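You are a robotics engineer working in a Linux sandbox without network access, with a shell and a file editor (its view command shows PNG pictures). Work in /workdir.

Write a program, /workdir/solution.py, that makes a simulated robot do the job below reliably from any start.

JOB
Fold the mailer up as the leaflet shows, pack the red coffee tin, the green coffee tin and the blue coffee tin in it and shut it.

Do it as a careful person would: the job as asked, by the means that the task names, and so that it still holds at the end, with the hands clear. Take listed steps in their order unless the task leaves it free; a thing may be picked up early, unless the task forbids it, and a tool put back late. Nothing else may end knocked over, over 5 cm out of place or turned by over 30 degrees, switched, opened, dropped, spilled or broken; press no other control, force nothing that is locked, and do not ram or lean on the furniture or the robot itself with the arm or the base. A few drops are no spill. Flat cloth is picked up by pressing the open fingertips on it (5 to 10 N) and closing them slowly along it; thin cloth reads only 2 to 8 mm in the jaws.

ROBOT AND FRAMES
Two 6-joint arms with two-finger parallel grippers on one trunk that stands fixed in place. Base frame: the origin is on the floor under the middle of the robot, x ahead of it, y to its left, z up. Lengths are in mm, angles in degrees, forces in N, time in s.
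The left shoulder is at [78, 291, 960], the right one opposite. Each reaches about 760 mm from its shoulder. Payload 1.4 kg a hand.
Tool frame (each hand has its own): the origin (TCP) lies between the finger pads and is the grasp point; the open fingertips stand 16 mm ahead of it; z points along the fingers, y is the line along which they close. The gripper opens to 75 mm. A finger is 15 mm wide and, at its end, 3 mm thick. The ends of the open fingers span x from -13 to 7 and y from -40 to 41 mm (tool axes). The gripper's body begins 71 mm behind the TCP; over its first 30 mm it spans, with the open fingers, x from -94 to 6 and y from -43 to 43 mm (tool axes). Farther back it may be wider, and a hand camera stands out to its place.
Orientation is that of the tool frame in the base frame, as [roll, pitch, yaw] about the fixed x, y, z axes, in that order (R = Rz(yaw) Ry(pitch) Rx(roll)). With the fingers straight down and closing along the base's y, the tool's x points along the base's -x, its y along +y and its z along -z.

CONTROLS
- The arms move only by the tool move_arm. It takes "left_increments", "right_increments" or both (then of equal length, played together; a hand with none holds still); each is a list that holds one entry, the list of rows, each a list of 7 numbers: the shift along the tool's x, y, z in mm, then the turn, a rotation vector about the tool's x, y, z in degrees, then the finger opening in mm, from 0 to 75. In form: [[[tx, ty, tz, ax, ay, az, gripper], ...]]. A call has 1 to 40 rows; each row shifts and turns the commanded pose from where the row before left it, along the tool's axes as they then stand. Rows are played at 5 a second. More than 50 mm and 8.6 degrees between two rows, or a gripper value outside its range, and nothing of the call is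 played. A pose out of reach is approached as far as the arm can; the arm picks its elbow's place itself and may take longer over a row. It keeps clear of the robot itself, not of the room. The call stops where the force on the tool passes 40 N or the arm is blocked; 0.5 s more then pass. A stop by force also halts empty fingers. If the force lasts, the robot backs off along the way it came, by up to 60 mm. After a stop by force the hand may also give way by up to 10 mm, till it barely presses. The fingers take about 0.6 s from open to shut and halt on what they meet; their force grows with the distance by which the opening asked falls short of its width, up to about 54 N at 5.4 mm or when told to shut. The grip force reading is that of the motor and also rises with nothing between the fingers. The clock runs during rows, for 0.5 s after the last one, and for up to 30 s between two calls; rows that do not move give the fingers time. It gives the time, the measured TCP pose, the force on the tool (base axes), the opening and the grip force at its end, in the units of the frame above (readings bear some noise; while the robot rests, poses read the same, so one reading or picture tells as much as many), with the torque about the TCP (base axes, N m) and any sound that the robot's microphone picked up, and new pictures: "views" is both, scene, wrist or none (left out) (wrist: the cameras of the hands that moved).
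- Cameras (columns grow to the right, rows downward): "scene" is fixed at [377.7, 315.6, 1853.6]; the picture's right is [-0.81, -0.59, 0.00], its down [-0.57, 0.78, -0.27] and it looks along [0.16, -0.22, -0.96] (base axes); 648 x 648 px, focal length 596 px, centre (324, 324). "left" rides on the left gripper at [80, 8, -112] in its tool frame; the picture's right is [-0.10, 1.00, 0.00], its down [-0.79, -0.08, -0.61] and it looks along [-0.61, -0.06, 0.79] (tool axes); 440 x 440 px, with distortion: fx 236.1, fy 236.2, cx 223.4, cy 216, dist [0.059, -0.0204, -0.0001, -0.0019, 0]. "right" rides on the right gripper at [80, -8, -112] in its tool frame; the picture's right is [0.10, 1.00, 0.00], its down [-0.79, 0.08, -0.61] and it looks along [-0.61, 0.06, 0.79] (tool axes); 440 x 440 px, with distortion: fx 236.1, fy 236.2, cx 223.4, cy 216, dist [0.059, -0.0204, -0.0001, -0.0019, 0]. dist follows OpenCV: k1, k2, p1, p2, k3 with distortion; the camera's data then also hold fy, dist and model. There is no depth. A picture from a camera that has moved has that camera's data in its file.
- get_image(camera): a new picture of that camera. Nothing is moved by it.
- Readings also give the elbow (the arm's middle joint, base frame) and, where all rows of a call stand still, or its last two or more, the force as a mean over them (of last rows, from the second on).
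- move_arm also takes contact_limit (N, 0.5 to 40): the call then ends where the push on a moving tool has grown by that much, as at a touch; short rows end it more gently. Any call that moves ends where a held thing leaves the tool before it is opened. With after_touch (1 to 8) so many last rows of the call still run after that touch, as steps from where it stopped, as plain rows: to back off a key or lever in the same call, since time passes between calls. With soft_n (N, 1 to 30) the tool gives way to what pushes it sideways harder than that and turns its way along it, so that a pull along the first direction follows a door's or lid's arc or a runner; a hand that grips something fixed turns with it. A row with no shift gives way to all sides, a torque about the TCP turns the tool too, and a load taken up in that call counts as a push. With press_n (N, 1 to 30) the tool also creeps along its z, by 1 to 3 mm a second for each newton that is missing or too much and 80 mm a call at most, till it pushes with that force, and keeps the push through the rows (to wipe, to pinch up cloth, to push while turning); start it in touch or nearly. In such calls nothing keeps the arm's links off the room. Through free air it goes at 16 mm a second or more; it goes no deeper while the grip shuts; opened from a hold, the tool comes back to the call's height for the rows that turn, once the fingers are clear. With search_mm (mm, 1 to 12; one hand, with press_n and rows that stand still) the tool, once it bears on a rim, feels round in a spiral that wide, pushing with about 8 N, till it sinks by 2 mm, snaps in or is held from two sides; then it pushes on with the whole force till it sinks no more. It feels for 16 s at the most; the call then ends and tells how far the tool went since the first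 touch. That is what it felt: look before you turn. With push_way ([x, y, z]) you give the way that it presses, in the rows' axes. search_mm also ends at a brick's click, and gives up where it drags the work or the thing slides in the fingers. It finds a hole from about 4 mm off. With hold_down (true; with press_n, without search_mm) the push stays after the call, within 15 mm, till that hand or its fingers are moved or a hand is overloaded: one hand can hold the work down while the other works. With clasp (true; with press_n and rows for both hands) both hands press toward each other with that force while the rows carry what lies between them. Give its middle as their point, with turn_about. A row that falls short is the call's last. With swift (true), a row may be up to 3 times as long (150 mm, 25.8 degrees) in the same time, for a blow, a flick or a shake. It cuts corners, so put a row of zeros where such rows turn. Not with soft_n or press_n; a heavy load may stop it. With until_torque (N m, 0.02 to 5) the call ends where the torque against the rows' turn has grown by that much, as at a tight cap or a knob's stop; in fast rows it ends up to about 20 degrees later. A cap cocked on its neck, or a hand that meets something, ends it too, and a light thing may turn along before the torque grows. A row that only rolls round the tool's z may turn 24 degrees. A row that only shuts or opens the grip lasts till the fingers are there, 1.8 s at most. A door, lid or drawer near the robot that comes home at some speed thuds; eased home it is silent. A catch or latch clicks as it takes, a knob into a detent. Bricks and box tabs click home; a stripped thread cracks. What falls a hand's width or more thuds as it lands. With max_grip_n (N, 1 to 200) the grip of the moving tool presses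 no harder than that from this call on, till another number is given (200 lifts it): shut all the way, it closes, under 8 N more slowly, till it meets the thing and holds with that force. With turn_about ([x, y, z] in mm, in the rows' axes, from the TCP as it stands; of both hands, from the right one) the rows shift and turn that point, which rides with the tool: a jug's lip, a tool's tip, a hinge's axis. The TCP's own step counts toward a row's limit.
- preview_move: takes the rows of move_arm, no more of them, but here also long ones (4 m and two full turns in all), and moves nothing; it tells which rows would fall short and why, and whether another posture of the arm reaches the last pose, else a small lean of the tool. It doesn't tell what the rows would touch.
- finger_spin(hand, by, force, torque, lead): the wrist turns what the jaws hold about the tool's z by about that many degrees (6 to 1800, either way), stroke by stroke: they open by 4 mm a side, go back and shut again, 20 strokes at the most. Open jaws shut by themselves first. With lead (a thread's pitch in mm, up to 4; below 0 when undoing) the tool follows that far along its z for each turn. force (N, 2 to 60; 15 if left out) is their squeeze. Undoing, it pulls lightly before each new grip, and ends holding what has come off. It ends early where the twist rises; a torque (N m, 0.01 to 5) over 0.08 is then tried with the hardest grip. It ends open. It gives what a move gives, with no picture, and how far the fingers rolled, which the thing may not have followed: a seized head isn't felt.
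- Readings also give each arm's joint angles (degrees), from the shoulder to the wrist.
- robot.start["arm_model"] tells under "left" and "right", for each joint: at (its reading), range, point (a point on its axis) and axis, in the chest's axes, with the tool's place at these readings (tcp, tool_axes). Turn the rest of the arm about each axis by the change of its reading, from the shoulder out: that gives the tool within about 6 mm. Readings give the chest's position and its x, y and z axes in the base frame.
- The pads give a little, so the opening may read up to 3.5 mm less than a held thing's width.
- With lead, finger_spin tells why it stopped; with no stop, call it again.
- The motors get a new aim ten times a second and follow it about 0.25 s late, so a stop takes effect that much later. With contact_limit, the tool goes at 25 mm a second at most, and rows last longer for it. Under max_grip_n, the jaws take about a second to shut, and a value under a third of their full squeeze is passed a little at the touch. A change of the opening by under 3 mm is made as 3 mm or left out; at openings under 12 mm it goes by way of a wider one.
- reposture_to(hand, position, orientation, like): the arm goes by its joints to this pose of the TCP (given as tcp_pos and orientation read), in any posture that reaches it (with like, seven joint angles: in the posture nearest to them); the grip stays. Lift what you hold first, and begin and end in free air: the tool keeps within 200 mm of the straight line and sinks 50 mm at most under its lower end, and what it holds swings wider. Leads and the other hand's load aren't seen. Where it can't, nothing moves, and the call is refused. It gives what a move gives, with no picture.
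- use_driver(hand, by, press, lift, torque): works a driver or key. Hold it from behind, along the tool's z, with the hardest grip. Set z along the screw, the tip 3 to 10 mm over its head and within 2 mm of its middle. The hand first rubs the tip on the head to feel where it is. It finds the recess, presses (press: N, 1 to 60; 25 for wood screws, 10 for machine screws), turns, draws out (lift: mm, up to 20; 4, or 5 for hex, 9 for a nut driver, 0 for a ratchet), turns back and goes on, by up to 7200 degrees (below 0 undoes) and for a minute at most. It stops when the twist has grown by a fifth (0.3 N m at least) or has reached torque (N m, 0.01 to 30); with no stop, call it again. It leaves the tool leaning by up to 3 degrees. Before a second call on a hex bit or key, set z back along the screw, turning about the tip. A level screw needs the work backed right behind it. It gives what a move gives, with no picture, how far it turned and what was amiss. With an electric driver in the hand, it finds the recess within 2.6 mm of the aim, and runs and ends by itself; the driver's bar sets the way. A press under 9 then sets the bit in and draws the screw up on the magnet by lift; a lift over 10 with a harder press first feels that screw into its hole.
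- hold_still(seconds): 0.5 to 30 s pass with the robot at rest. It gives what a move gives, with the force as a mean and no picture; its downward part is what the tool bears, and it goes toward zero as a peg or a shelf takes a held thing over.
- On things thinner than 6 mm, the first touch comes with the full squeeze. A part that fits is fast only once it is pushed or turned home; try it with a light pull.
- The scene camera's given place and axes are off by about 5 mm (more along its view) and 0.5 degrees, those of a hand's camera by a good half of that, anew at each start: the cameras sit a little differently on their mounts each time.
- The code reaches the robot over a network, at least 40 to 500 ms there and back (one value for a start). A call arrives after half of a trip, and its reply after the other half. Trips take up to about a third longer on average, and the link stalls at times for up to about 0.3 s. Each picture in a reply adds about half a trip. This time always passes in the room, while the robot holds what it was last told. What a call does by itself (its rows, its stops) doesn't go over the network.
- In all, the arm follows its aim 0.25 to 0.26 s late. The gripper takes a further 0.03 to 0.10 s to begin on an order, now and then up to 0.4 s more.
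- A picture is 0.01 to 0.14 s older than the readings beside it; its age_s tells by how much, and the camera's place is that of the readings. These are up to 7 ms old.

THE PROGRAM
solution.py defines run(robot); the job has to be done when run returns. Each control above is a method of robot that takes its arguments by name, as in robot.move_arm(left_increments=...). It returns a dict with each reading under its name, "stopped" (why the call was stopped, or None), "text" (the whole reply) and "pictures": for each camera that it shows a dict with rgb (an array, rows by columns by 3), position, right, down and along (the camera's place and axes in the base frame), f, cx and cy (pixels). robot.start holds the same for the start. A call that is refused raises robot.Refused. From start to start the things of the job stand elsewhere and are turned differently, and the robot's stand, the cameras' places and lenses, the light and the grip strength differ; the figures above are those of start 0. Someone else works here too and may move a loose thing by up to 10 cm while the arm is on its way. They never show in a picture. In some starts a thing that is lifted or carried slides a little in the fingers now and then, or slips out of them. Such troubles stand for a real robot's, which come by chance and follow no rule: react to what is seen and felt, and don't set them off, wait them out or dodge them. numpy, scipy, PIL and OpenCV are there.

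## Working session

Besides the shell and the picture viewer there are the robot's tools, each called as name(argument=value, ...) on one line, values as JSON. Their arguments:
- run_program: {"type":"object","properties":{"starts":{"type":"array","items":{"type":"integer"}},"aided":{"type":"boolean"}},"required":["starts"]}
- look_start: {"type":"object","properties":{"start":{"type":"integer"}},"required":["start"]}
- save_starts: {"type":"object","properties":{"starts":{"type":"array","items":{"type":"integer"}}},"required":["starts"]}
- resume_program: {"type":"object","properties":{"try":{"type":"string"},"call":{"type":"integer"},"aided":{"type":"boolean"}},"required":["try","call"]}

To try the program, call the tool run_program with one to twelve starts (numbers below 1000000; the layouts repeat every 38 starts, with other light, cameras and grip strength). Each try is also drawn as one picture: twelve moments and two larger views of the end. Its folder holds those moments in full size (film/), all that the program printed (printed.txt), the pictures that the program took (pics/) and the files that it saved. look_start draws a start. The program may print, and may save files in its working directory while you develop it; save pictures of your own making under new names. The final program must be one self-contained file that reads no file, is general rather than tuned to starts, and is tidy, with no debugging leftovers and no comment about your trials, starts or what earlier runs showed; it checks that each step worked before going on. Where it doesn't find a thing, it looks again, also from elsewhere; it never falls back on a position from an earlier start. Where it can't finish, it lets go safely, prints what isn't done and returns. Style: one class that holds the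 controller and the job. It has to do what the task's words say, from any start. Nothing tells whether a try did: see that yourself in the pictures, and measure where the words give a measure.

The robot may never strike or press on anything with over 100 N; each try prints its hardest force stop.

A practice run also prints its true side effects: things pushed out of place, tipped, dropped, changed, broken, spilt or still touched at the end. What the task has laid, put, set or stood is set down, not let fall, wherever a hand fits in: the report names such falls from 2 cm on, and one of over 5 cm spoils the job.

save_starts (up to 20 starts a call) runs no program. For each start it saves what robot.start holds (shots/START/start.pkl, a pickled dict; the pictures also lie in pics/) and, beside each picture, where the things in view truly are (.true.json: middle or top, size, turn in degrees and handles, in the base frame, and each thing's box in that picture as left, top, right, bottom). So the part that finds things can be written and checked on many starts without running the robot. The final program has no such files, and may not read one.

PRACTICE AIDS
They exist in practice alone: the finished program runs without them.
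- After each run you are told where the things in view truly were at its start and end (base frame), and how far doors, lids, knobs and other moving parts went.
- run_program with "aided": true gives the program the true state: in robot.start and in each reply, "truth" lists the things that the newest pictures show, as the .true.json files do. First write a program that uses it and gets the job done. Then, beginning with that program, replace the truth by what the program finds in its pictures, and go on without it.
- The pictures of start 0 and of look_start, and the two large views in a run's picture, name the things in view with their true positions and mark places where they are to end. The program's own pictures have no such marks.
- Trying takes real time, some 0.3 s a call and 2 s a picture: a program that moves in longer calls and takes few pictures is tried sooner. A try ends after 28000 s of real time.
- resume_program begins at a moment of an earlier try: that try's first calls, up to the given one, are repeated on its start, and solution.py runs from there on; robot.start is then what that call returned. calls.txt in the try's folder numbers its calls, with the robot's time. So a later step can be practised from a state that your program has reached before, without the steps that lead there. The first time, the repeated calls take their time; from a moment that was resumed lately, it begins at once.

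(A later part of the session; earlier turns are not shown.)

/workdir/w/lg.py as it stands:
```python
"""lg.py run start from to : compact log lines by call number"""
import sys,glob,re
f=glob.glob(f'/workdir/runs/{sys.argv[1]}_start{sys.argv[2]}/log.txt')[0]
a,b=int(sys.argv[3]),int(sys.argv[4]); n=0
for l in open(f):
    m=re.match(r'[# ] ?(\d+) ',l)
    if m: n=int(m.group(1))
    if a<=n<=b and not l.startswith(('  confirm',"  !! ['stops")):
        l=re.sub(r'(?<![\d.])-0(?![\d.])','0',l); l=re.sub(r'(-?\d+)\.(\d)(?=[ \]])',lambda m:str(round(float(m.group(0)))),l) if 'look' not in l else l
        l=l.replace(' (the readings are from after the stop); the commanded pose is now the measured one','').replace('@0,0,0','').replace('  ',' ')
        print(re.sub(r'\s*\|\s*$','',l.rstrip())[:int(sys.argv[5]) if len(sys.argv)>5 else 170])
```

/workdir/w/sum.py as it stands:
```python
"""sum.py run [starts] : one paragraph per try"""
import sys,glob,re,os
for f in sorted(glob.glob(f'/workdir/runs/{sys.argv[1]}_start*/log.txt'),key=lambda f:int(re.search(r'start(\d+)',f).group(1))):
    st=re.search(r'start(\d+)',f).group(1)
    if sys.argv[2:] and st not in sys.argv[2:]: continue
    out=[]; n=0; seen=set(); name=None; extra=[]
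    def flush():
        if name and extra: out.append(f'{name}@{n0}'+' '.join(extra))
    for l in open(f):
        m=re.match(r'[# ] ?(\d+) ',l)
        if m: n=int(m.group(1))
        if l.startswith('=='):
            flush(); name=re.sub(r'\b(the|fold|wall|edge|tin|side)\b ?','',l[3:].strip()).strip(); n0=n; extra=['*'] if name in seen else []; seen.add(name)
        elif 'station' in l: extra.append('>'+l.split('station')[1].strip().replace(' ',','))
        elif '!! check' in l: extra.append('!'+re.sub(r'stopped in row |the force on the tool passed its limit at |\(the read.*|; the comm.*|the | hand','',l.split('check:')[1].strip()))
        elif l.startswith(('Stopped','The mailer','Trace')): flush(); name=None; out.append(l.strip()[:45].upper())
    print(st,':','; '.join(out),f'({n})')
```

```bash
cd /workdir; python3 w/sum.py 059
```

```text
38 : lift right inner@39>[390,210,-75] >[390,210,-75]; lift front@83!edge slipped from fingers; lift front@101*; crease back@161>[390,210,-75]; right back ear@209>[380,220,-75]; left front ear@261>[360,0.0,-95]; tuck flap@460>[380,60,-80]; THE MAILER IS FOLDED, PACKED AND SHUT. (507)
40 : lift right inner@38>[370,230,-70]; raise front@149>[390,250,-75]; right back ear@181>[390,10,-100]; pack red@345!red tin was missed; pack red@354*; left wing@405>[400,30,-90]; THE MAILER IS FOLDED, PACKED AND SHUT. (486)
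43 : lift right inner@38>[400,190,-75]; lift front@69>[410,160,-75]; square back@237>[370,40,-95]; tuck flap@424>[390,60,-80]; THE MAILER IS FOLDED, PACKED AND SHUT. (471)
46 : lift right inner@41>[390,190,-75]; raise front@154>[400,190,-75]; right back ear@186>[390,190,-75]; square back@252>[350,190,-80]; lock right@286>[350,80,-90]; tuck flap@446>[390,50,-80]; THE MAILER IS FOLDED, PACKED AND SHUT. (493)
47 : lift right inner@39>[430,110,-80] >[420,100,-80]; raise front@164!6 (right): 42 N ; lift front@177* !out of reach; lift front@188*; raise front@202* !7 (right): 42 N ; raise front@215* !5 (right): 42 N ; raise front@228* !7 (right): 41 N ; raise front@241* !9 (right): 42 N ; raise front@254* !9 (right): 41 N  (286)
50 : lift right inner@38>[370,140,-70]; raise front@151>[410,140,-85]; square back@240>[360,110,-85]; lock right@274>[370,150,-85]; pack red@361>[390,40,-80]; THE MAILER IS FOLDED, PACKED AND SHUT. (481)
52 : lift right inner@38>[400,130,-80]; square back@226>[370,90,-85]; pack green@350!7 (right): held thing left tool; pack green@360*; STOPPED: THE GREEN TIN WAS NOT FOUND. NOT DON (374)
54 : lift right inner@38>[370,190,-70]; lift front@71!edge slipped from fingers; lift front@89*; raise front@171>[400,190,-75]; square back@259>[330,180,-80]; lock left@331>[390,50,-85]; THE MAILER IS FOLDED, PACKED AND SHUT. (489)
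59 : lift right inner@41>[380,220,-75]; lift front@69!out of reach; lift front@80*; raise front@159!out of reach; lift front@171*; raise front@187* !out of reach; raise front@199* !out of reach; raise front@211* !out of reach; raise front@223* !out of reach; raise front@235* !out of reach (259)
60 : lift front@53!out of reach; lift front@62* !out of reach; lift front@70* !out of reach; lift front@81* !out of reach; lift front@89* !out of reach; lift front@97*; raise front@179>[420,110,-90]; pack red@370>[390,50,-85]; left wing@436* !wing was missed; THE MAILER IS FOLDED, PACKED AND SHUT. (504)
```

```bash
cd /workdir; python3 w/lg.py 059 40 149 215 170; echo; python3 w/lg.py 059 40 345 365 190
```

```text
# 149 look t=440 [369 226 -78] moved [-0.3 0.6 0.1] agree 0.69/186 | @1,0,-1 BW=94 L=2 cpu 4
== raise the front wall
 station [390 250 -75]
 152 drag:21 l [-146 -45 14] e [-1 0 0] F [-1 -1 1] w0 | @1,0,-1
 152 drag:21 r [146 -46 16] e [1 -1 2] F [-1 0 0] w0 | @1,0,-1
 153 drag:22 l [-146 -45 2] e [-1 0 -1] F [-1 -1 11] w0 | @1,0,-1
 153 drag:22 r [145 -45 2] e [0 0 0] F [0 2 13] w0 | @1,0,-1
 154 drag:25 l [-160 -26 2] e [-7 9 0] F [2 -4 10] w0 | @-9,19,0
 154 drag:25 r [136 -25 3] e [-1 4 0] F [1 -1 11] w0 | @-9,19,0
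 155 drag:25 l [-166 -21 3] e [-4 5 0] F [3 -4 8] w0 | @-15,26,1
 155 drag:25 r [130 -15 3] e [2 -3 0] F [4 -6 14] w0 | @-15,26,1
 156 drag:25 l [-166 -20 2] e [-4 6 0] F [1 1 14] w0 | @-16,28,1
 156 drag:25 r [129 -14 3] e [1 -2 0] F [4 -4 10] w0 | @-16,28,1
 157 drag:33 l [-165 -20 14] e [0 0 -1] F [1 0 -1] w0 | @-16,28,1
 157 drag:33 r [129 -15 14] e [-1 -1 -1] F [0 2 -1] w0 | @-16,28,1
 158 drag:34 l [-165 -19 91] e [0 1 -2] F [1 0 -2] w0 | @-16,28,1
 158 drag:34 r [128 -13 92] e [-2 1 -1] F [0 -1 -2] w0 | @-16,28,1
# 162 look t=481 [392 248 -76] moved [1.9 1.2 -1.0] agree 0.63/187 | @1,0,0 BW=90 cpu 3
 166 pin:5 l [-55 21 14] e [0 -1 0] F [0 0 1] w0 | @1,0,0
 167 pin:6 l [-55 23 1] e [0 1 -2] F [2 2 20] w0 | @0,-1,0 BW=88
 168 raise_front:12 r [80 -140 6] e [1 -2 2] F [1 -1 1] w0 | @0,-1,0
 169 raise_front:13 r [79 -128 5] e [0 -2 1] F [2 -8 2] w0 | @0,-1,0
 170 raise_front:14 r [82 -111 29] e [3 7 3] F [1 -4 -1] w0 | @0,3,1 FW=41
 171 raise_front:15 r [82 -31 42] e [4 3 3] F [3 -6 2] w0 | @0,4,2 FW=130
 172 raise_front:18 r [82 -24 35] e [3 4 3] F [3 -8 10] w0 | @0,4,2 FW=140 LFE=-12 RFE=-12
 173 raise_front:18 r [82 -17 26] e [3 5 1] F [1 -6 18] w0 | @0,4,2 FW=152 LFE=-44 RFE=-44
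 174 raise_front:18 r [82 -13 18] e [3 6 0] F [0 -6 24] w0 | @0,4,2 FW=162 LFE=-79 RFE=-79
 175 raise_front:19 r [79 -102 113] e [0 0 -1] F [0 0 -1] w0 | @0,4,2 FW=91 LFE=-40 RFE=-40
# 181 look t=543 [395 249 -74] moved [0.1 3.6 2.5] agree 0.72/191 | @0,0,-1 WRONG RBE:-31/-36 cpu 5
== fold the right back ear
 station [390 10 -100]
 184 slide:14 l [46 -67 46] e [1 0 1] F [1 1 0] w30 | @0,0,-1
 185 slide:15 l [45 -66 45] e [0 0 0] F [0 0 0] w3 | FW=89
 186 slide:16 l [233 -149 48] e [-5 3 3] F [-5 0 6] w3 | @219,-69,-25 BW=85 L=0 RBE=-61
 187 slide:18 l [239 -150 104] e [0 2 -1] F [-1 1 -1] w30 | @220,-69,-25
# 191 look t=580 [391 21 -98] moved [-11 -0.6 1.6] agree 0.67/165 | @2,0,0 WRONG RBE:-38/-61 cpu 4
 195 pin:5 l [-38 5 14] e [2 0 0] F [1 0 2] w0 | @2,0,0
 196 pin:6 l [-38 3 4] e [2 -2 1] F [-1 -2 24] w0 | @2,0,0
 197 fold_ear:18 r [140 121 26] e [0 1 2] F [0 -1 0] w0 | @2,0,0 RBE=-63
 198 fold_ear:19 r [63 57 25] e [-1 0 1] F [1 -1 2] w0 | @2,0,0 RBE=-61
 199 fold_ear:20 r [178 21 93] e [2 0 0] F [-1 2 -2] w0 | @2,0,0
# 205 look t=625 [392 20 -98] moved [0.2 0.7 -0.0] agree 0.66/157 | @1,1,0 WRONG RBE:123/-61 cpu 4
== fold the right front ear
 209 pin:5 l [-40 6 14] e [0 1 0] F [0 0 2] w0 | @1,1,0
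 210 pin:6 l [-39 3 4] e [1 -2 1] F [-1 -3 22] w0 | @1,1,0
 211 fold_ear:18 r [140 -127 25] e [0 0 1] F [0 0 3] w0 | @1,1,0
 212 fold_ear:19 r [65 -55 23] e [1 2 -1] F [0 2 -1] w0 | @1,1,0 FW=82 RFE=167
 213 fold_ear:20 r [177 -20 92] e [1 1 -1] F [-1 0 -2] w0 | @1,1,0 RFE=87

# 345 look t=1067 [396 19 -100] moved [-1.5 0.3 0.0] agree 0.57/89 | @3,-1,-1 WRONG RBE:90/-71 LWG:-12/-3 L:6/0 cpu 1
== pack the red tin
 plan right lean 35 [51 180 35] [-53 -14 28] room 20 6
 tin offset [8 3 0] seen [59 183 47] [array([55, 184, 28]), array([144, 215, 28]), array([234, 247, 28])]
 347 pack:7 r [51 196 31] e [-4 9 8] F [0 0 4] w75 | @3,-1,-1
 348 pack:8 r [53 189 25] e [-1 2 2] F [0 0 1] w0 | @3,-1,-1
 !! check: the red tin was missed
 349 let_go:13 l [-416 -242 301] e [0 -1 0] F [-1 3 3] w34 | @3,-1,-1
 350 let_go:13 r [49 197 128] e [0 1 -2] F [0 1 -1] w0 | @3,-1,-1
# 354 look t=1097 [396 19 -99] moved [-0.0 -0.1 0.3] agree 0.58/88 | @3,0,-1 WRONG RBE:90/-71 RWG:-10/-1 L:6/0 cpu 1
#  tins {'blue': array([600, -248, 787]), 'red': array([537, -92, 787]), 'green': array([585, -154, 787])} {} [(array([89, 160, 28]), 0), (array([145, 215, 28]), 0), (array([235, 246, 28]), 
== pack the red tin
 plan right lean 15 [86 157 35] [-53 -14 28] room 7 8
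 tin offset [6 2 0] seen [92 159 47] [array([89, 160, 28]), array([145, 215, 28]), array([235, 246, 28])]
 356 pack:7 r [93 160 23] e [1 1 2] F [0 0 1] w75 | @3,0,-1
 357 pack:8 r [92 160 22] e [1 0 1] F [0 0 1] w53 | @3,0,-1
 358 pack:13 r [92 159 99] e [1 0 -2] F [-3 5 -1] w53 | @3,0,-1
 360 pack:16 r [-54 -14 19] e [0 0 1] F [-2 0 0] w53 | @3,0,-1
 361 pack:17 r [-54 -14 15] e [0 0 2] F [1 -1 4] w53 | @3,0,-1
 362 pack:22 r [-54 -14 14] e [0 0 1] F [2 -2 1] w68 | @2,-1,-1
 363 pack:23 r [-56 -15 87] e [-2 -1 -1] F [-1 1 -1] w68 | @2,-1,-1
```

```bash
cd /workdir; python3 w/lg.py 059 47 164 216 150 | grep -v "lift_edge\|let_go"; echo; grep -h '  !! \[' runs/059_start{47,59,60}/log.txt | cut -c1-200 | sed 's/hand out of reach, approached as far as the arm can//'
```

```text
# 164 look t=444 [423 97 -83] moved [-0.2 0.4 0.1] agree 0.63/196 | @-1,0,-1 WRONG BW:95/160 L:0/9 cpu 4
== raise the front wall
 168 pin:5 l [-53 21 13] e [2 -1 0] F [1 0 1] w0 | @-1,0,-1 BW=89
 169 pin:6 l [-57 20 0] e [-2 -2 -3] F [2 3 20] w0 | @-1,0,-1
 170 raise_front:12 r [78 -139 6] e [-1 -1 2] F [4 -4 11] w0 | @-1,0,-1
 !! check: stopped in row 6 (right hand): the force on the tool passed its limit at 42 N
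 171 raise_front:13 r [79 -139 6] e [0 0 0] F [1 -4 8] w0 | @1,1,-1
# 177 look t=483 [424 96 -83] moved [0.8 0.8 -0.3] agree 0.70/225 |  cpu 6
== lift the front edge
 !! check: out of reach
 !! ['left hand out of reach, approached as far as the arm can: row 1 (row 1: joint 6 at its end (1 is at the shoulder); short by 1 mm and 3 degrees)'
# 188 look t=510 [419 101 -83] moved [-5.3 -4.5 0.0] agree 0.69/212 | @-1,1,0 cpu 3
== lift the front edge
# 202 look t=541 [423 103 -84] moved [-1.4 4.6 -0.9] agree 0.71/239 | WRONG LWG:22/0 cpu 3
== raise the front wall
 206 pin:5 l [-55 22 15] e [0 0 0] F [-1 1 1] w0
 207 pin:6 l [-58 21 -1] e [-3 -1 -4] F [1 1 21] w0 | BW=82
 208 raise_front:12 r [79 -139 6] e [0 -1 2] F [5 -6 15] w0
 !! check: stopped in row 7 (right hand): the force on the tool passed its limit at 42 N
 209 raise_front:13 r [80 -139 6] e [0 0 0] F [2 -4 7] w0 | @1,1,0
# 215 look t=578 [424 103 -84] moved [0.7 1.0 -0.1] agree 0.72/233 | WRONG LWG:22/0 cpu 6
== raise the front wall

  !! ['stops so far: 1, the hardest at 42 N', 'stopped in row 6 (right hand): the force on the tool passed its limit at 42 N (the readings are from after the stop); the commanded pose is now the measu
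  !! ['left : row 1 (row 1: joint 6 at its end (1 is at the shoulder); short by 1.0 mm and 3.0 degrees)', 'stops so far: 1, the hardest at 42 N']
  !! ['stops so far: 2, the hardest at 42 N', 'stopped in row 7 (right hand): the force on the tool passed its limit at 42 N (the readings are from after the stop); the commanded pose is now the measu
  !! ['stops so far: 3, the hardest at 42 N', 'stopped in row 5 (right hand): the force on the tool passed its limit at 42 N (the readings are from after the stop); the commanded pose is now the measu
  !! ['stops so far: 4, the hardest at 42 N', 'stopped in row 7 (right hand): the force on the tool passed its limit at 41 N (the readings are from after the stop); the commanded pose is now the measu
  !! ['stops so far: 5, the hardest at 42 N', 'stopped in row 9 (right hand): the force on the tool passed its limit at 42 N (the readings are from after the stop); the commanded pose is now the measu
  !! ['stops so far: 6, the hardest at 42 N', 'stopped in row 9 (right hand): the force on the tool passed its limit at 41 N (the readings are from after the stop); the commanded pose is now the measu
  !! ["left : row 11 (row 11: the arm would meet the robot's body; short by 4.0 mm and 5.0 degrees)"]
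  !! ["left : row 1 (row 1: the arm would meet the robot's body; short by 4.0 mm and 1.0 degrees)"]
  !! ["right : row 5 (row 5: the arm would meet the robot's body; short by 15.0 mm and 0.0 degrees)"]
  !! ["right : row 5 (row 5: the arm would meet the robot's body; short by 11.0 mm and 0.0 degrees)"]
  !! ["right : row 5 (row 5: the arm would meet the robot's body; short by 14.0 mm and 0.0 degrees)"]
  !! ["right : row 5 (row 5: the arm would meet the robot's body; short by 14.0 mm and 0.0 degrees)"]
  !! ["right : row 5 (row 5: the arm would meet the robot's body; short by 14.0 mm and 0.0 degrees)"]
  !! ["right : row 5 (row 5: the arm would meet the robot's body; short by 13.0 mm and 0.0 degrees)"]
  !! ["right : row 5 (row 5: the arm would meet the robot's body; short by 13.0 mm and 0.0 degrees)"]
  !! ["left : row 1 (row 1: the arm would meet the robot's body; short by 5.0 mm and 0.0 degrees)"]
  !! ["left : row 1 (row 1: the arm would meet the robot's body; short by 9.0 mm and 0.0 degrees)"]
  !! ["left : row 3 (row 3: the arm would meet the robot's body; short by 5.0 mm and 2.0 degrees)"]
  !! ["left : row 1 (row 1: the arm would meet the robot's body; short by 4.0 mm and 0.0 degrees)"]
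  !! ["left : row 1 (row 1: the arm would meet the robot's body; short by 6.0 mm and 0.0 degrees)"]
```

```bash
cd /workdir; python3 w/lg.py 059 52 346 375 200; cat p/c_things.py; ls runs/059_start52/pics | tail -22 | grep png | tr '\n' ' '
```

```text
# 350 look t=954 [378 95 -83] moved [-0.0 -1.5 0.1] agree 0.72/179 | @-1,1,-1 LIW=100 WRONG LFE:90/84 cpu 1
#  tins {'blue': array([658, -338, 787]), 'green': array([567, -311, 787])} {'red': array([-55, -14])} [(array([-54, -14, 21]), 0), (array([429, 141, 28]), 0), (array([468, 228, 28]), 0)]
== pack the green tin
 plan right lean 15 [426 139 36] [59 -14 28] room 24 9
 tin offset [6 1 0] seen [432 140 47] [array([-54, -14, 21]), array([429, 141, 28]), array([468, 228, 28])]
 352 pack:7 r [432 141 23] e [0 0 2] F [0 0 1] w75 | @-1,1,-1
 353 pack:8 r [432 141 22] e [0 0 0] F [0 -1 0] w54 | @-1,1,-1
 !! check: stopped in row 7 (right hand): the held thing left the tool; the commanded pose is now the measured one
 354 pack:13 r [432 141 100] e [0 0 0] F [0 -2 -1] w44 | @-1,1,-1
 !! ['stopped in row 7 (right hand): the held thing left the tool; the commanded pose is now the measured one']
 355 let_go:13 l [-389 -104 299] e [-1 1 -2] F [0 0 -2] w34 | @-1,1,-1
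 356 let_go:13 r [432 138 195] e [0 -1 0] F [1 4 2] w0 | @-1,1,-1
# 360 look t=977 [378 95 -83] moved [-0.0 -0.1 -0.2] agree 0.72/177 | @-1,1,0 WRONG LFE:90/84 cpu 1
#  tins {'blue': array([658, -338, 787])} {'red': array([-55, -14])} [(array([-54, -14, 21]), 0), (array([433, 103, 37]), 89), (array([467, 230, 28]), 0)]
== pack the green tin
 373 let_go:13 l [-388 -107 301] e [-1 0 0] F [-1 2 2] w75 | @-1,1,0
 374 let_go:13 r [541 -216 300] e [0 -1 -1] F [1 1 2] w75 | @-1,1,0
Stopped: the green tin was not found. Not done: pack the green tin, pack the blue tin, fol
# end 374 pack the green tin

# ---------------------------------------------------------------- seeing the other things

TIN_RADIUS, TIN_HEIGHT, BOARD_HEIGHT = 27.5, 37., 10.
COLOURS = ('red', 'green', 'blue')


def tin_distance(top, points):
    return np.hypot(np.maximum(norm(points[..., :2] - top[:2], axis=-1) - TIN_RADIUS, 0),
                    np.maximum(points[..., 2] - top[2], 0))


def top_view(picture, camera, xs, ys, z):
    """The log colours that the picture shows on a level plane; 0 outside it."""
    rgb = cv2.GaussianBlur(picture['rgb'].astype(np.float32), (0, 0), .7) + 4
    plane = np.stack(np.broadcast_arrays(xs[:, None], ys, TABLE + z), -1)
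    return sample(np.log(rgb), project(picture, camera, plane))


def find_lids(picture, camera, xs, ys, z, count):
    """The likeliest tins with their lids at height z, each as (score, place, colour)."""
    cell = xs[1] - xs[0]
    ticks = np.arange(-int(36 / cell), int(36 / cell) + 1) * cell
    radius, bearing = np.hypot(ticks, ticks[:, None]), np.arctan2(ticks, ticks[:, None])
    top, foot = (top_view(picture, camera, xs, ys, level) for level in (z, z - TIN_HEIGHT))
    glare = np.log(np.median(picture['rgb'][..., 0]) + 4.)

    def painted(view):
        r, g, b = np.moveaxis(view, -1, 0)
        signs = [(r - g) - 1.3 * (g - b) - .1, np.minimum(g - r, g - b) - .03, b - r - .2,
                 np.minimum(b - glare, b - r + .3)]
        return np.clip(8 * np.max(signs, 0) + .5, 0, 1) * (view.max(2) > 3)

    def mean(layer, weights):
        return cv2.filter2D(layer.astype(np.float32), -1, (weights / weights.sum()).astype(np.float32))

    dx, dy = (ndimage.gaussian_filter(top.min(2), 1.2 / cell, order=o) / cell for o in ((1, 0), (0, 1)))
    ring = np.exp(-.5 * ((radius - TIN_RADIUS + 2) / 2) ** 2)
    rim = [mean(np.minimum(10 * abs(dx * np.cos(a) + dy * np.sin(a)), 1), ring * (np.cos(bearing - a) > cos(15)))
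           for a in np.arange(12) * np.pi / 6]
    rim = np.sort(rim, 0)[:10].mean(0)
    score = (.6 * mean(painted(top), radius < 23) + .2 * mean(painted(foot), radius < 23)
             - .7 * mean(painted(top), abs(radius - 33) < 2) + .6 * rim)
    grid, eye = np.stack(np.broadcast_arrays(xs[:, None], ys), -1), camera[:3, 3]
    lids = []
    for _ in range(count):
        near = norm(grid - grid.reshape(-1, 2)[score.argmax()], axis=-1)
        place = grid.reshape(-1, 2)[np.where(near < 5, rim + .5 * score, -9).argmax()]
        colour = np.median(top[near < 22], 0)
        lids.append((score.max(), place, colour - colour.mean()))
        for depth in (0, TIN_HEIGHT):
            shown = place + (eye[:2] - place) * depth / (eye[2] - TABLE - z + depth)
            score[norm(grid - shown, axis=-1) < (50 if depth == 0 else 25)] = -9
    return lids


def find_leaflet(picture, camera):
    """The outline of the white stand behind the mailer, as it shows on the table, or None."""
    xs, ys = np.arange(300, 1000, 4.), np.arange(-400, 700, 4.)
    view = top_view(picture, camera, xs, ys, 0)
    tint, light = view[..., 0] - view[..., 2], view.mean(2)
    table = (xs[:, None] < 650) & (light > 0)
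    white = (tint < .4 * np.median(tint[table])) & (light > np.median(light[table]) - .3) & (xs[:, None] > 600)
    white = ndimage.binary_closing(ndimage.binary_opening(white, iterations=2), iterations=2)
    labels, count = ndimage.label(white)
    if not count:
        return None
    i, j = np.nonzero(labels == 1 + np.bincount(labels[white] - 1).argmax())
    hull = cv2.convexHull(np.column_stack([xs[i], ys[j]]).astype(np.float32))[:, 0]
    corners = cv2.approxPolyDP(hull, 4, True)[:, 0].astype(float)
    return corners if len(corners) > 2 else None


def find_fingertip(picture, guess):
    """The middle of the last bit of the dark finger whose end lies near this pixel, or None."""
    x0, y0 = int(guess[0]) - 22, int(guess[1]) - 20
    grey = picture['rgb'][y0:y0 + 46, x0:x0 + 45].astype(np.float32).sum(2)
    dark, bright = np.percentile(grey[-8:], 10), np.median(grey[:8])
    square = np.ones((3, 3))
    labels, _ = ndimage.label(ndimage.binary_opening(grey < dark + .4 * (bright - dark), square), square)
    foot = labels[-2][labels[-2] > 0]
    if bright < 2 * dark + 30 or not len(foot):
        return None
    finger = labels == np.bincount(foot).argmax()
    top = finger.any(1).argmax()
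    near = ndimage.binary_dilation(finger, square, 2)
    around, core = ndimage.binary_dilation(near, square, 2) & ~near, ndimage.binary_erosion(finger, square)
    around[top + 8:], core[top + 10:] = False, False
    if not 4 <= top <= 34 or not core.any():
        return None
    dark, bright = np.median(grey[core]), np.median(grey[around])
    cover = np.clip((bright - grey) / max(bright - dark, 1), 0, 1) * near
    rows = np.arange(47)
    depth = np.interp(45 * (picture['f'] / 236) ** 2, np.r_[0, np.cumsum(cover.sum(1))] + rows * 1e-6, rows)
    return np.array([x0, y0]) + ndimage.center_of_mass(np.clip(depth - rows[:-1], 0, 1)[:, None] * cover)[::-1]

360_scene.png 361_right.png 374_scene.png 375_right.png 384_scene.png 385_right.png 386_right.png 387_right.png 391_left.png 392_left.png 393_left.png 
```

```bash
cd /workdir; wc -l p/*.py; ls runs | tail -15; cat p/a_geometry.py
```

```text
  196 p/a_geometry.py
  236 p/b_vision.py
   96 p/c_things.py
  133 p/d_arms.py
  268 p/e_control.py
  297 p/f_look.py
  611 p/g_steps.py
 1837 total
054_start9
055_start12
056_start12
057_start12
058_start12
059_start38
059_start40
059_start43
059_start46
059_start47
059_start50
059_start52
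059_start54
059_start59
059_start60
"""Fold a roll-end mailer, pack three coffee tins in it and shut it.

Lengths are in mm and angles in degrees. The mailer's frame lies on the table under the
middle of its floor, with x to its right, y toward the lid and z up.
"""
import re
from collections import Counter, namedtuple
from functools import cache, partial

import cv2
import numpy as np
from numpy.linalg import inv, norm
from scipy import ndimage
from scipy.optimize import least_squares
from scipy.spatial.transform import Rotation

HANDS = ('left', 'right')
SIDE = {'left': -1, 'right': 1}
OTHER = {'left': 'right', 'right': 'left'}
X, Y, Z = np.eye(3)
TABLE = 740.0


# ---------------------------------------------------------------- poses

def sin(a):
    return np.sin(np.radians(a))


def cos(a):
    return np.cos(np.radians(a))


def unit(v):
    v = np.asarray(v, float)
    return v / np.maximum(norm(v, axis=-1, keepdims=True), 1e-9)


def dot(a, b):
    return (a * b).sum(-1)


def rot(axis, angle):
    return cv2.Rodrigues(unit(axis) * np.radians(angle))[0]


def axes(z, x):
    """The orientation with this z axis and an x axis as near to x as can be."""
    z = unit(z)
    x = unit(x - z * dot(x, z))
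    return np.column_stack([x, np.cross(z, x), z])


def pose(p=(0, 0, 0), R=np.eye(3)):
    T = np.eye(4)
    T[:3, :3], T[:3, 3] = R, p
    return T


def shift(x, y, z):
    return pose([x, y, z])


def motion(six):
    """The pose of a shift and a rotation vector."""
    return pose(six[:3], rot(six[3:], norm(six[3:])))


def twist(T):
    """The shift and the rotation vector of a pose."""
    return np.r_[T[:3, 3], Rotation.from_matrix(T[:3, :3]).as_rotvec(degrees=True)]


def about(p, axis, angle):
    R = rot(axis, angle)
    return pose(p - R @ p, R)


def carry(T, points):
    return np.asarray(points, float) @ T[:3, :3].T + T[:3, 3]


def on_table(x, y, yaw):
    return pose([x, y, TABLE], rot(Z, yaw))


def angle_of(y, x):
    return np.degrees(np.arctan2(y, x))


def place_of(T):
    return np.array([T[0, 3], T[1, 3], angle_of(T[1, 0], T[0, 0])])


def outside(polygon, points):
    """About how far points lie outside a convex polygon; below 0 inside it."""
    normals = unit(np.roll(polygon, -1, 0) - polygon)[:, ::-1] * [1, -1]
    normals *= np.sign(dot(polygon - polygon.mean(0), normals))[:, None]
    return (points @ normals.T - dot(polygon, normals)).max(-1)


# ---------------------------------------------------------------- the mailer

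Panel = namedtuple('Panel', 'parent hinge out outline')
HALF_CARD = 1.5


def make_panels():
    """The blank: each panel with the one it hangs on, its crease and its flat outline."""
    panels = {}

    def add(name, parent, hinge, out, outline):
        outline = np.array([[*p, HALF_CARD] for p in outline])
        if np.cross(outline[1] - outline[0], outline[2] - outline[1])[2] < 0:
            outline = outline[::-1]
        panels[name] = Panel(parent, np.array([*hinge, HALF_CARD]), np.array([*out, 0.]), outline)

    def band(half, a, b):
        return [(-half, a), (half, a), (half, b), (-half, b)]

    add('floor', None, (0, 0), (0, 0), band(108.3, -66.5, 66.5))
    add('front', 'floor', (0, -66.5), (0, -1), band(105, -128.7, -66.5))
    add('back', 'floor', (0, 66.5), (0, 1), band(105, 66.5, 129.5))
    add('lid', 'back', (0, 129.5), (0, 1), band(97.2, 129.5, 256.5))
    edge = [(92, 256.5), (92, 295), (86, 308), (73, 313.5)]
    add('tuck', 'lid', (0, 256.5), (0, 1), edge + [(-x, y) for x, y in edge[::-1]])
    for hand, s in SIDE.items():
        def add_side(name, parent, outline, f=1):
            add(f'{hand} {name}', parent, (s * outline[0][0], 0), (s, 0),
                [(s * x, f * y) for x, y in outline])

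        ear = [(105, 69), (166, 69), (166, 112), (143, 124.5), (105, 127)]
        add_side('front ear', 'front', ear, -1)
        add_side('back ear', 'back', ear)
        add_side('wall', 'floor', [(108.3, -66), (171.4, -66), (171.4, 66), (108.3, 66)])
        add_side('top', f'{hand} wall', [(171.4, -62.5), (178.2, -62.5), (178.2, 62.5), (171.4, 62.5)])
        add_side('inner', f'{hand} top', [(178.2, -62.5), (238, -60), (238, 60), (178.2, 62.5)])
        add_side('wing', 'lid', [(97.2, 130.5), (112, 137), (130, 153), (143, 172), (150, 188),
                                 (150, 232), (97.2, 251)])
    return panels


PANELS = make_panels()
NAMES = list(PANELS)


def panel_frames(fold):
    """Where each panel is taken by the angles of the creases."""
    frames = {'floor': np.eye(4)}
    for name, p in list(PANELS.items())[1:]:
        frames[name] = frames[p.parent]
        if fold.get(name):
            frames[name] = frames[name] @ about(p.hinge, [p.out[1], -p.out[0], 0], fold[name])
    return np.array(list(frames.values()))


def make_marks(step=10):
    """Points on the cut edges, creases and slots: place, way out, panel, panel beyond, is cut."""
    lines = []
    for name, p in PANELS.items():
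        for a, b in zip(p.outline, np.roll(p.outline, -1, 0)):
            out = np.cross(unit(b - a), Z)
            joined = [k for k, c in PANELS.items() if name in (k, c.parent) and c.parent
                      and abs(dot(c.out, out)) > .99 and abs(dot(a - c.hinge, c.out)) < .1]
            if not joined:
                lines.append((a, b, out, name, name, True))
            elif joined == [name]:
                lines.append((a, b, out, name, p.parent, False))
    for s in (-1, 1):
        for f in (-1, 1):
            a, b = np.array([[s * 101.3, f * y, HALF_CARD] for y in (24, 47)])
            lines.append((a, b, X, 'floor', 'floor', False))
    marks = [(a + (b - a) * (i + .5) / n, out, NAMES.index(own), NAMES.index(beyond), cut)
             for a, b, out, own, beyond, cut in lines if norm(b - a) > 14
             for n in [round(norm(b - a) / step)] for i in range(n)]
    return [np.array(column) for column in zip(*marks)]


MARK_AT, MARK_OUT, MARK_PANEL, MARK_BEYOND, MARK_CUT = make_marks()
OUTLINES = np.array([np.resize(p.outline, (8, 3)) for p in PANELS.values()])
OUTWARD = np.array([np.resize(np.cross(unit(np.roll(p.outline, -1, 0) - p.outline), Z), (8, 3))
                    for p in PANELS.values()])


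def card_distance(fold, points):
    """The least distance between points and the mailer folded thus."""
    frames = panel_frames(fold)
    p = (points - frames[:, None, :3, 3]) @ frames[:, :3, :3]
    beside = (p @ OUTWARD.transpose(0, 2, 1) - dot(OUTLINES, OUTWARD)[:, None]).max(2)
    return np.hypot(np.maximum(beside, 0), p[..., 2] - HALF_CARD).min() - HALF_CARD


def mark_points(frames, index=slice(None)):
    T = frames[MARK_PANEL[index]]
    return dot(T[:, :3, :3], MARK_AT[index, None]) + T[:, :3, 3]
```

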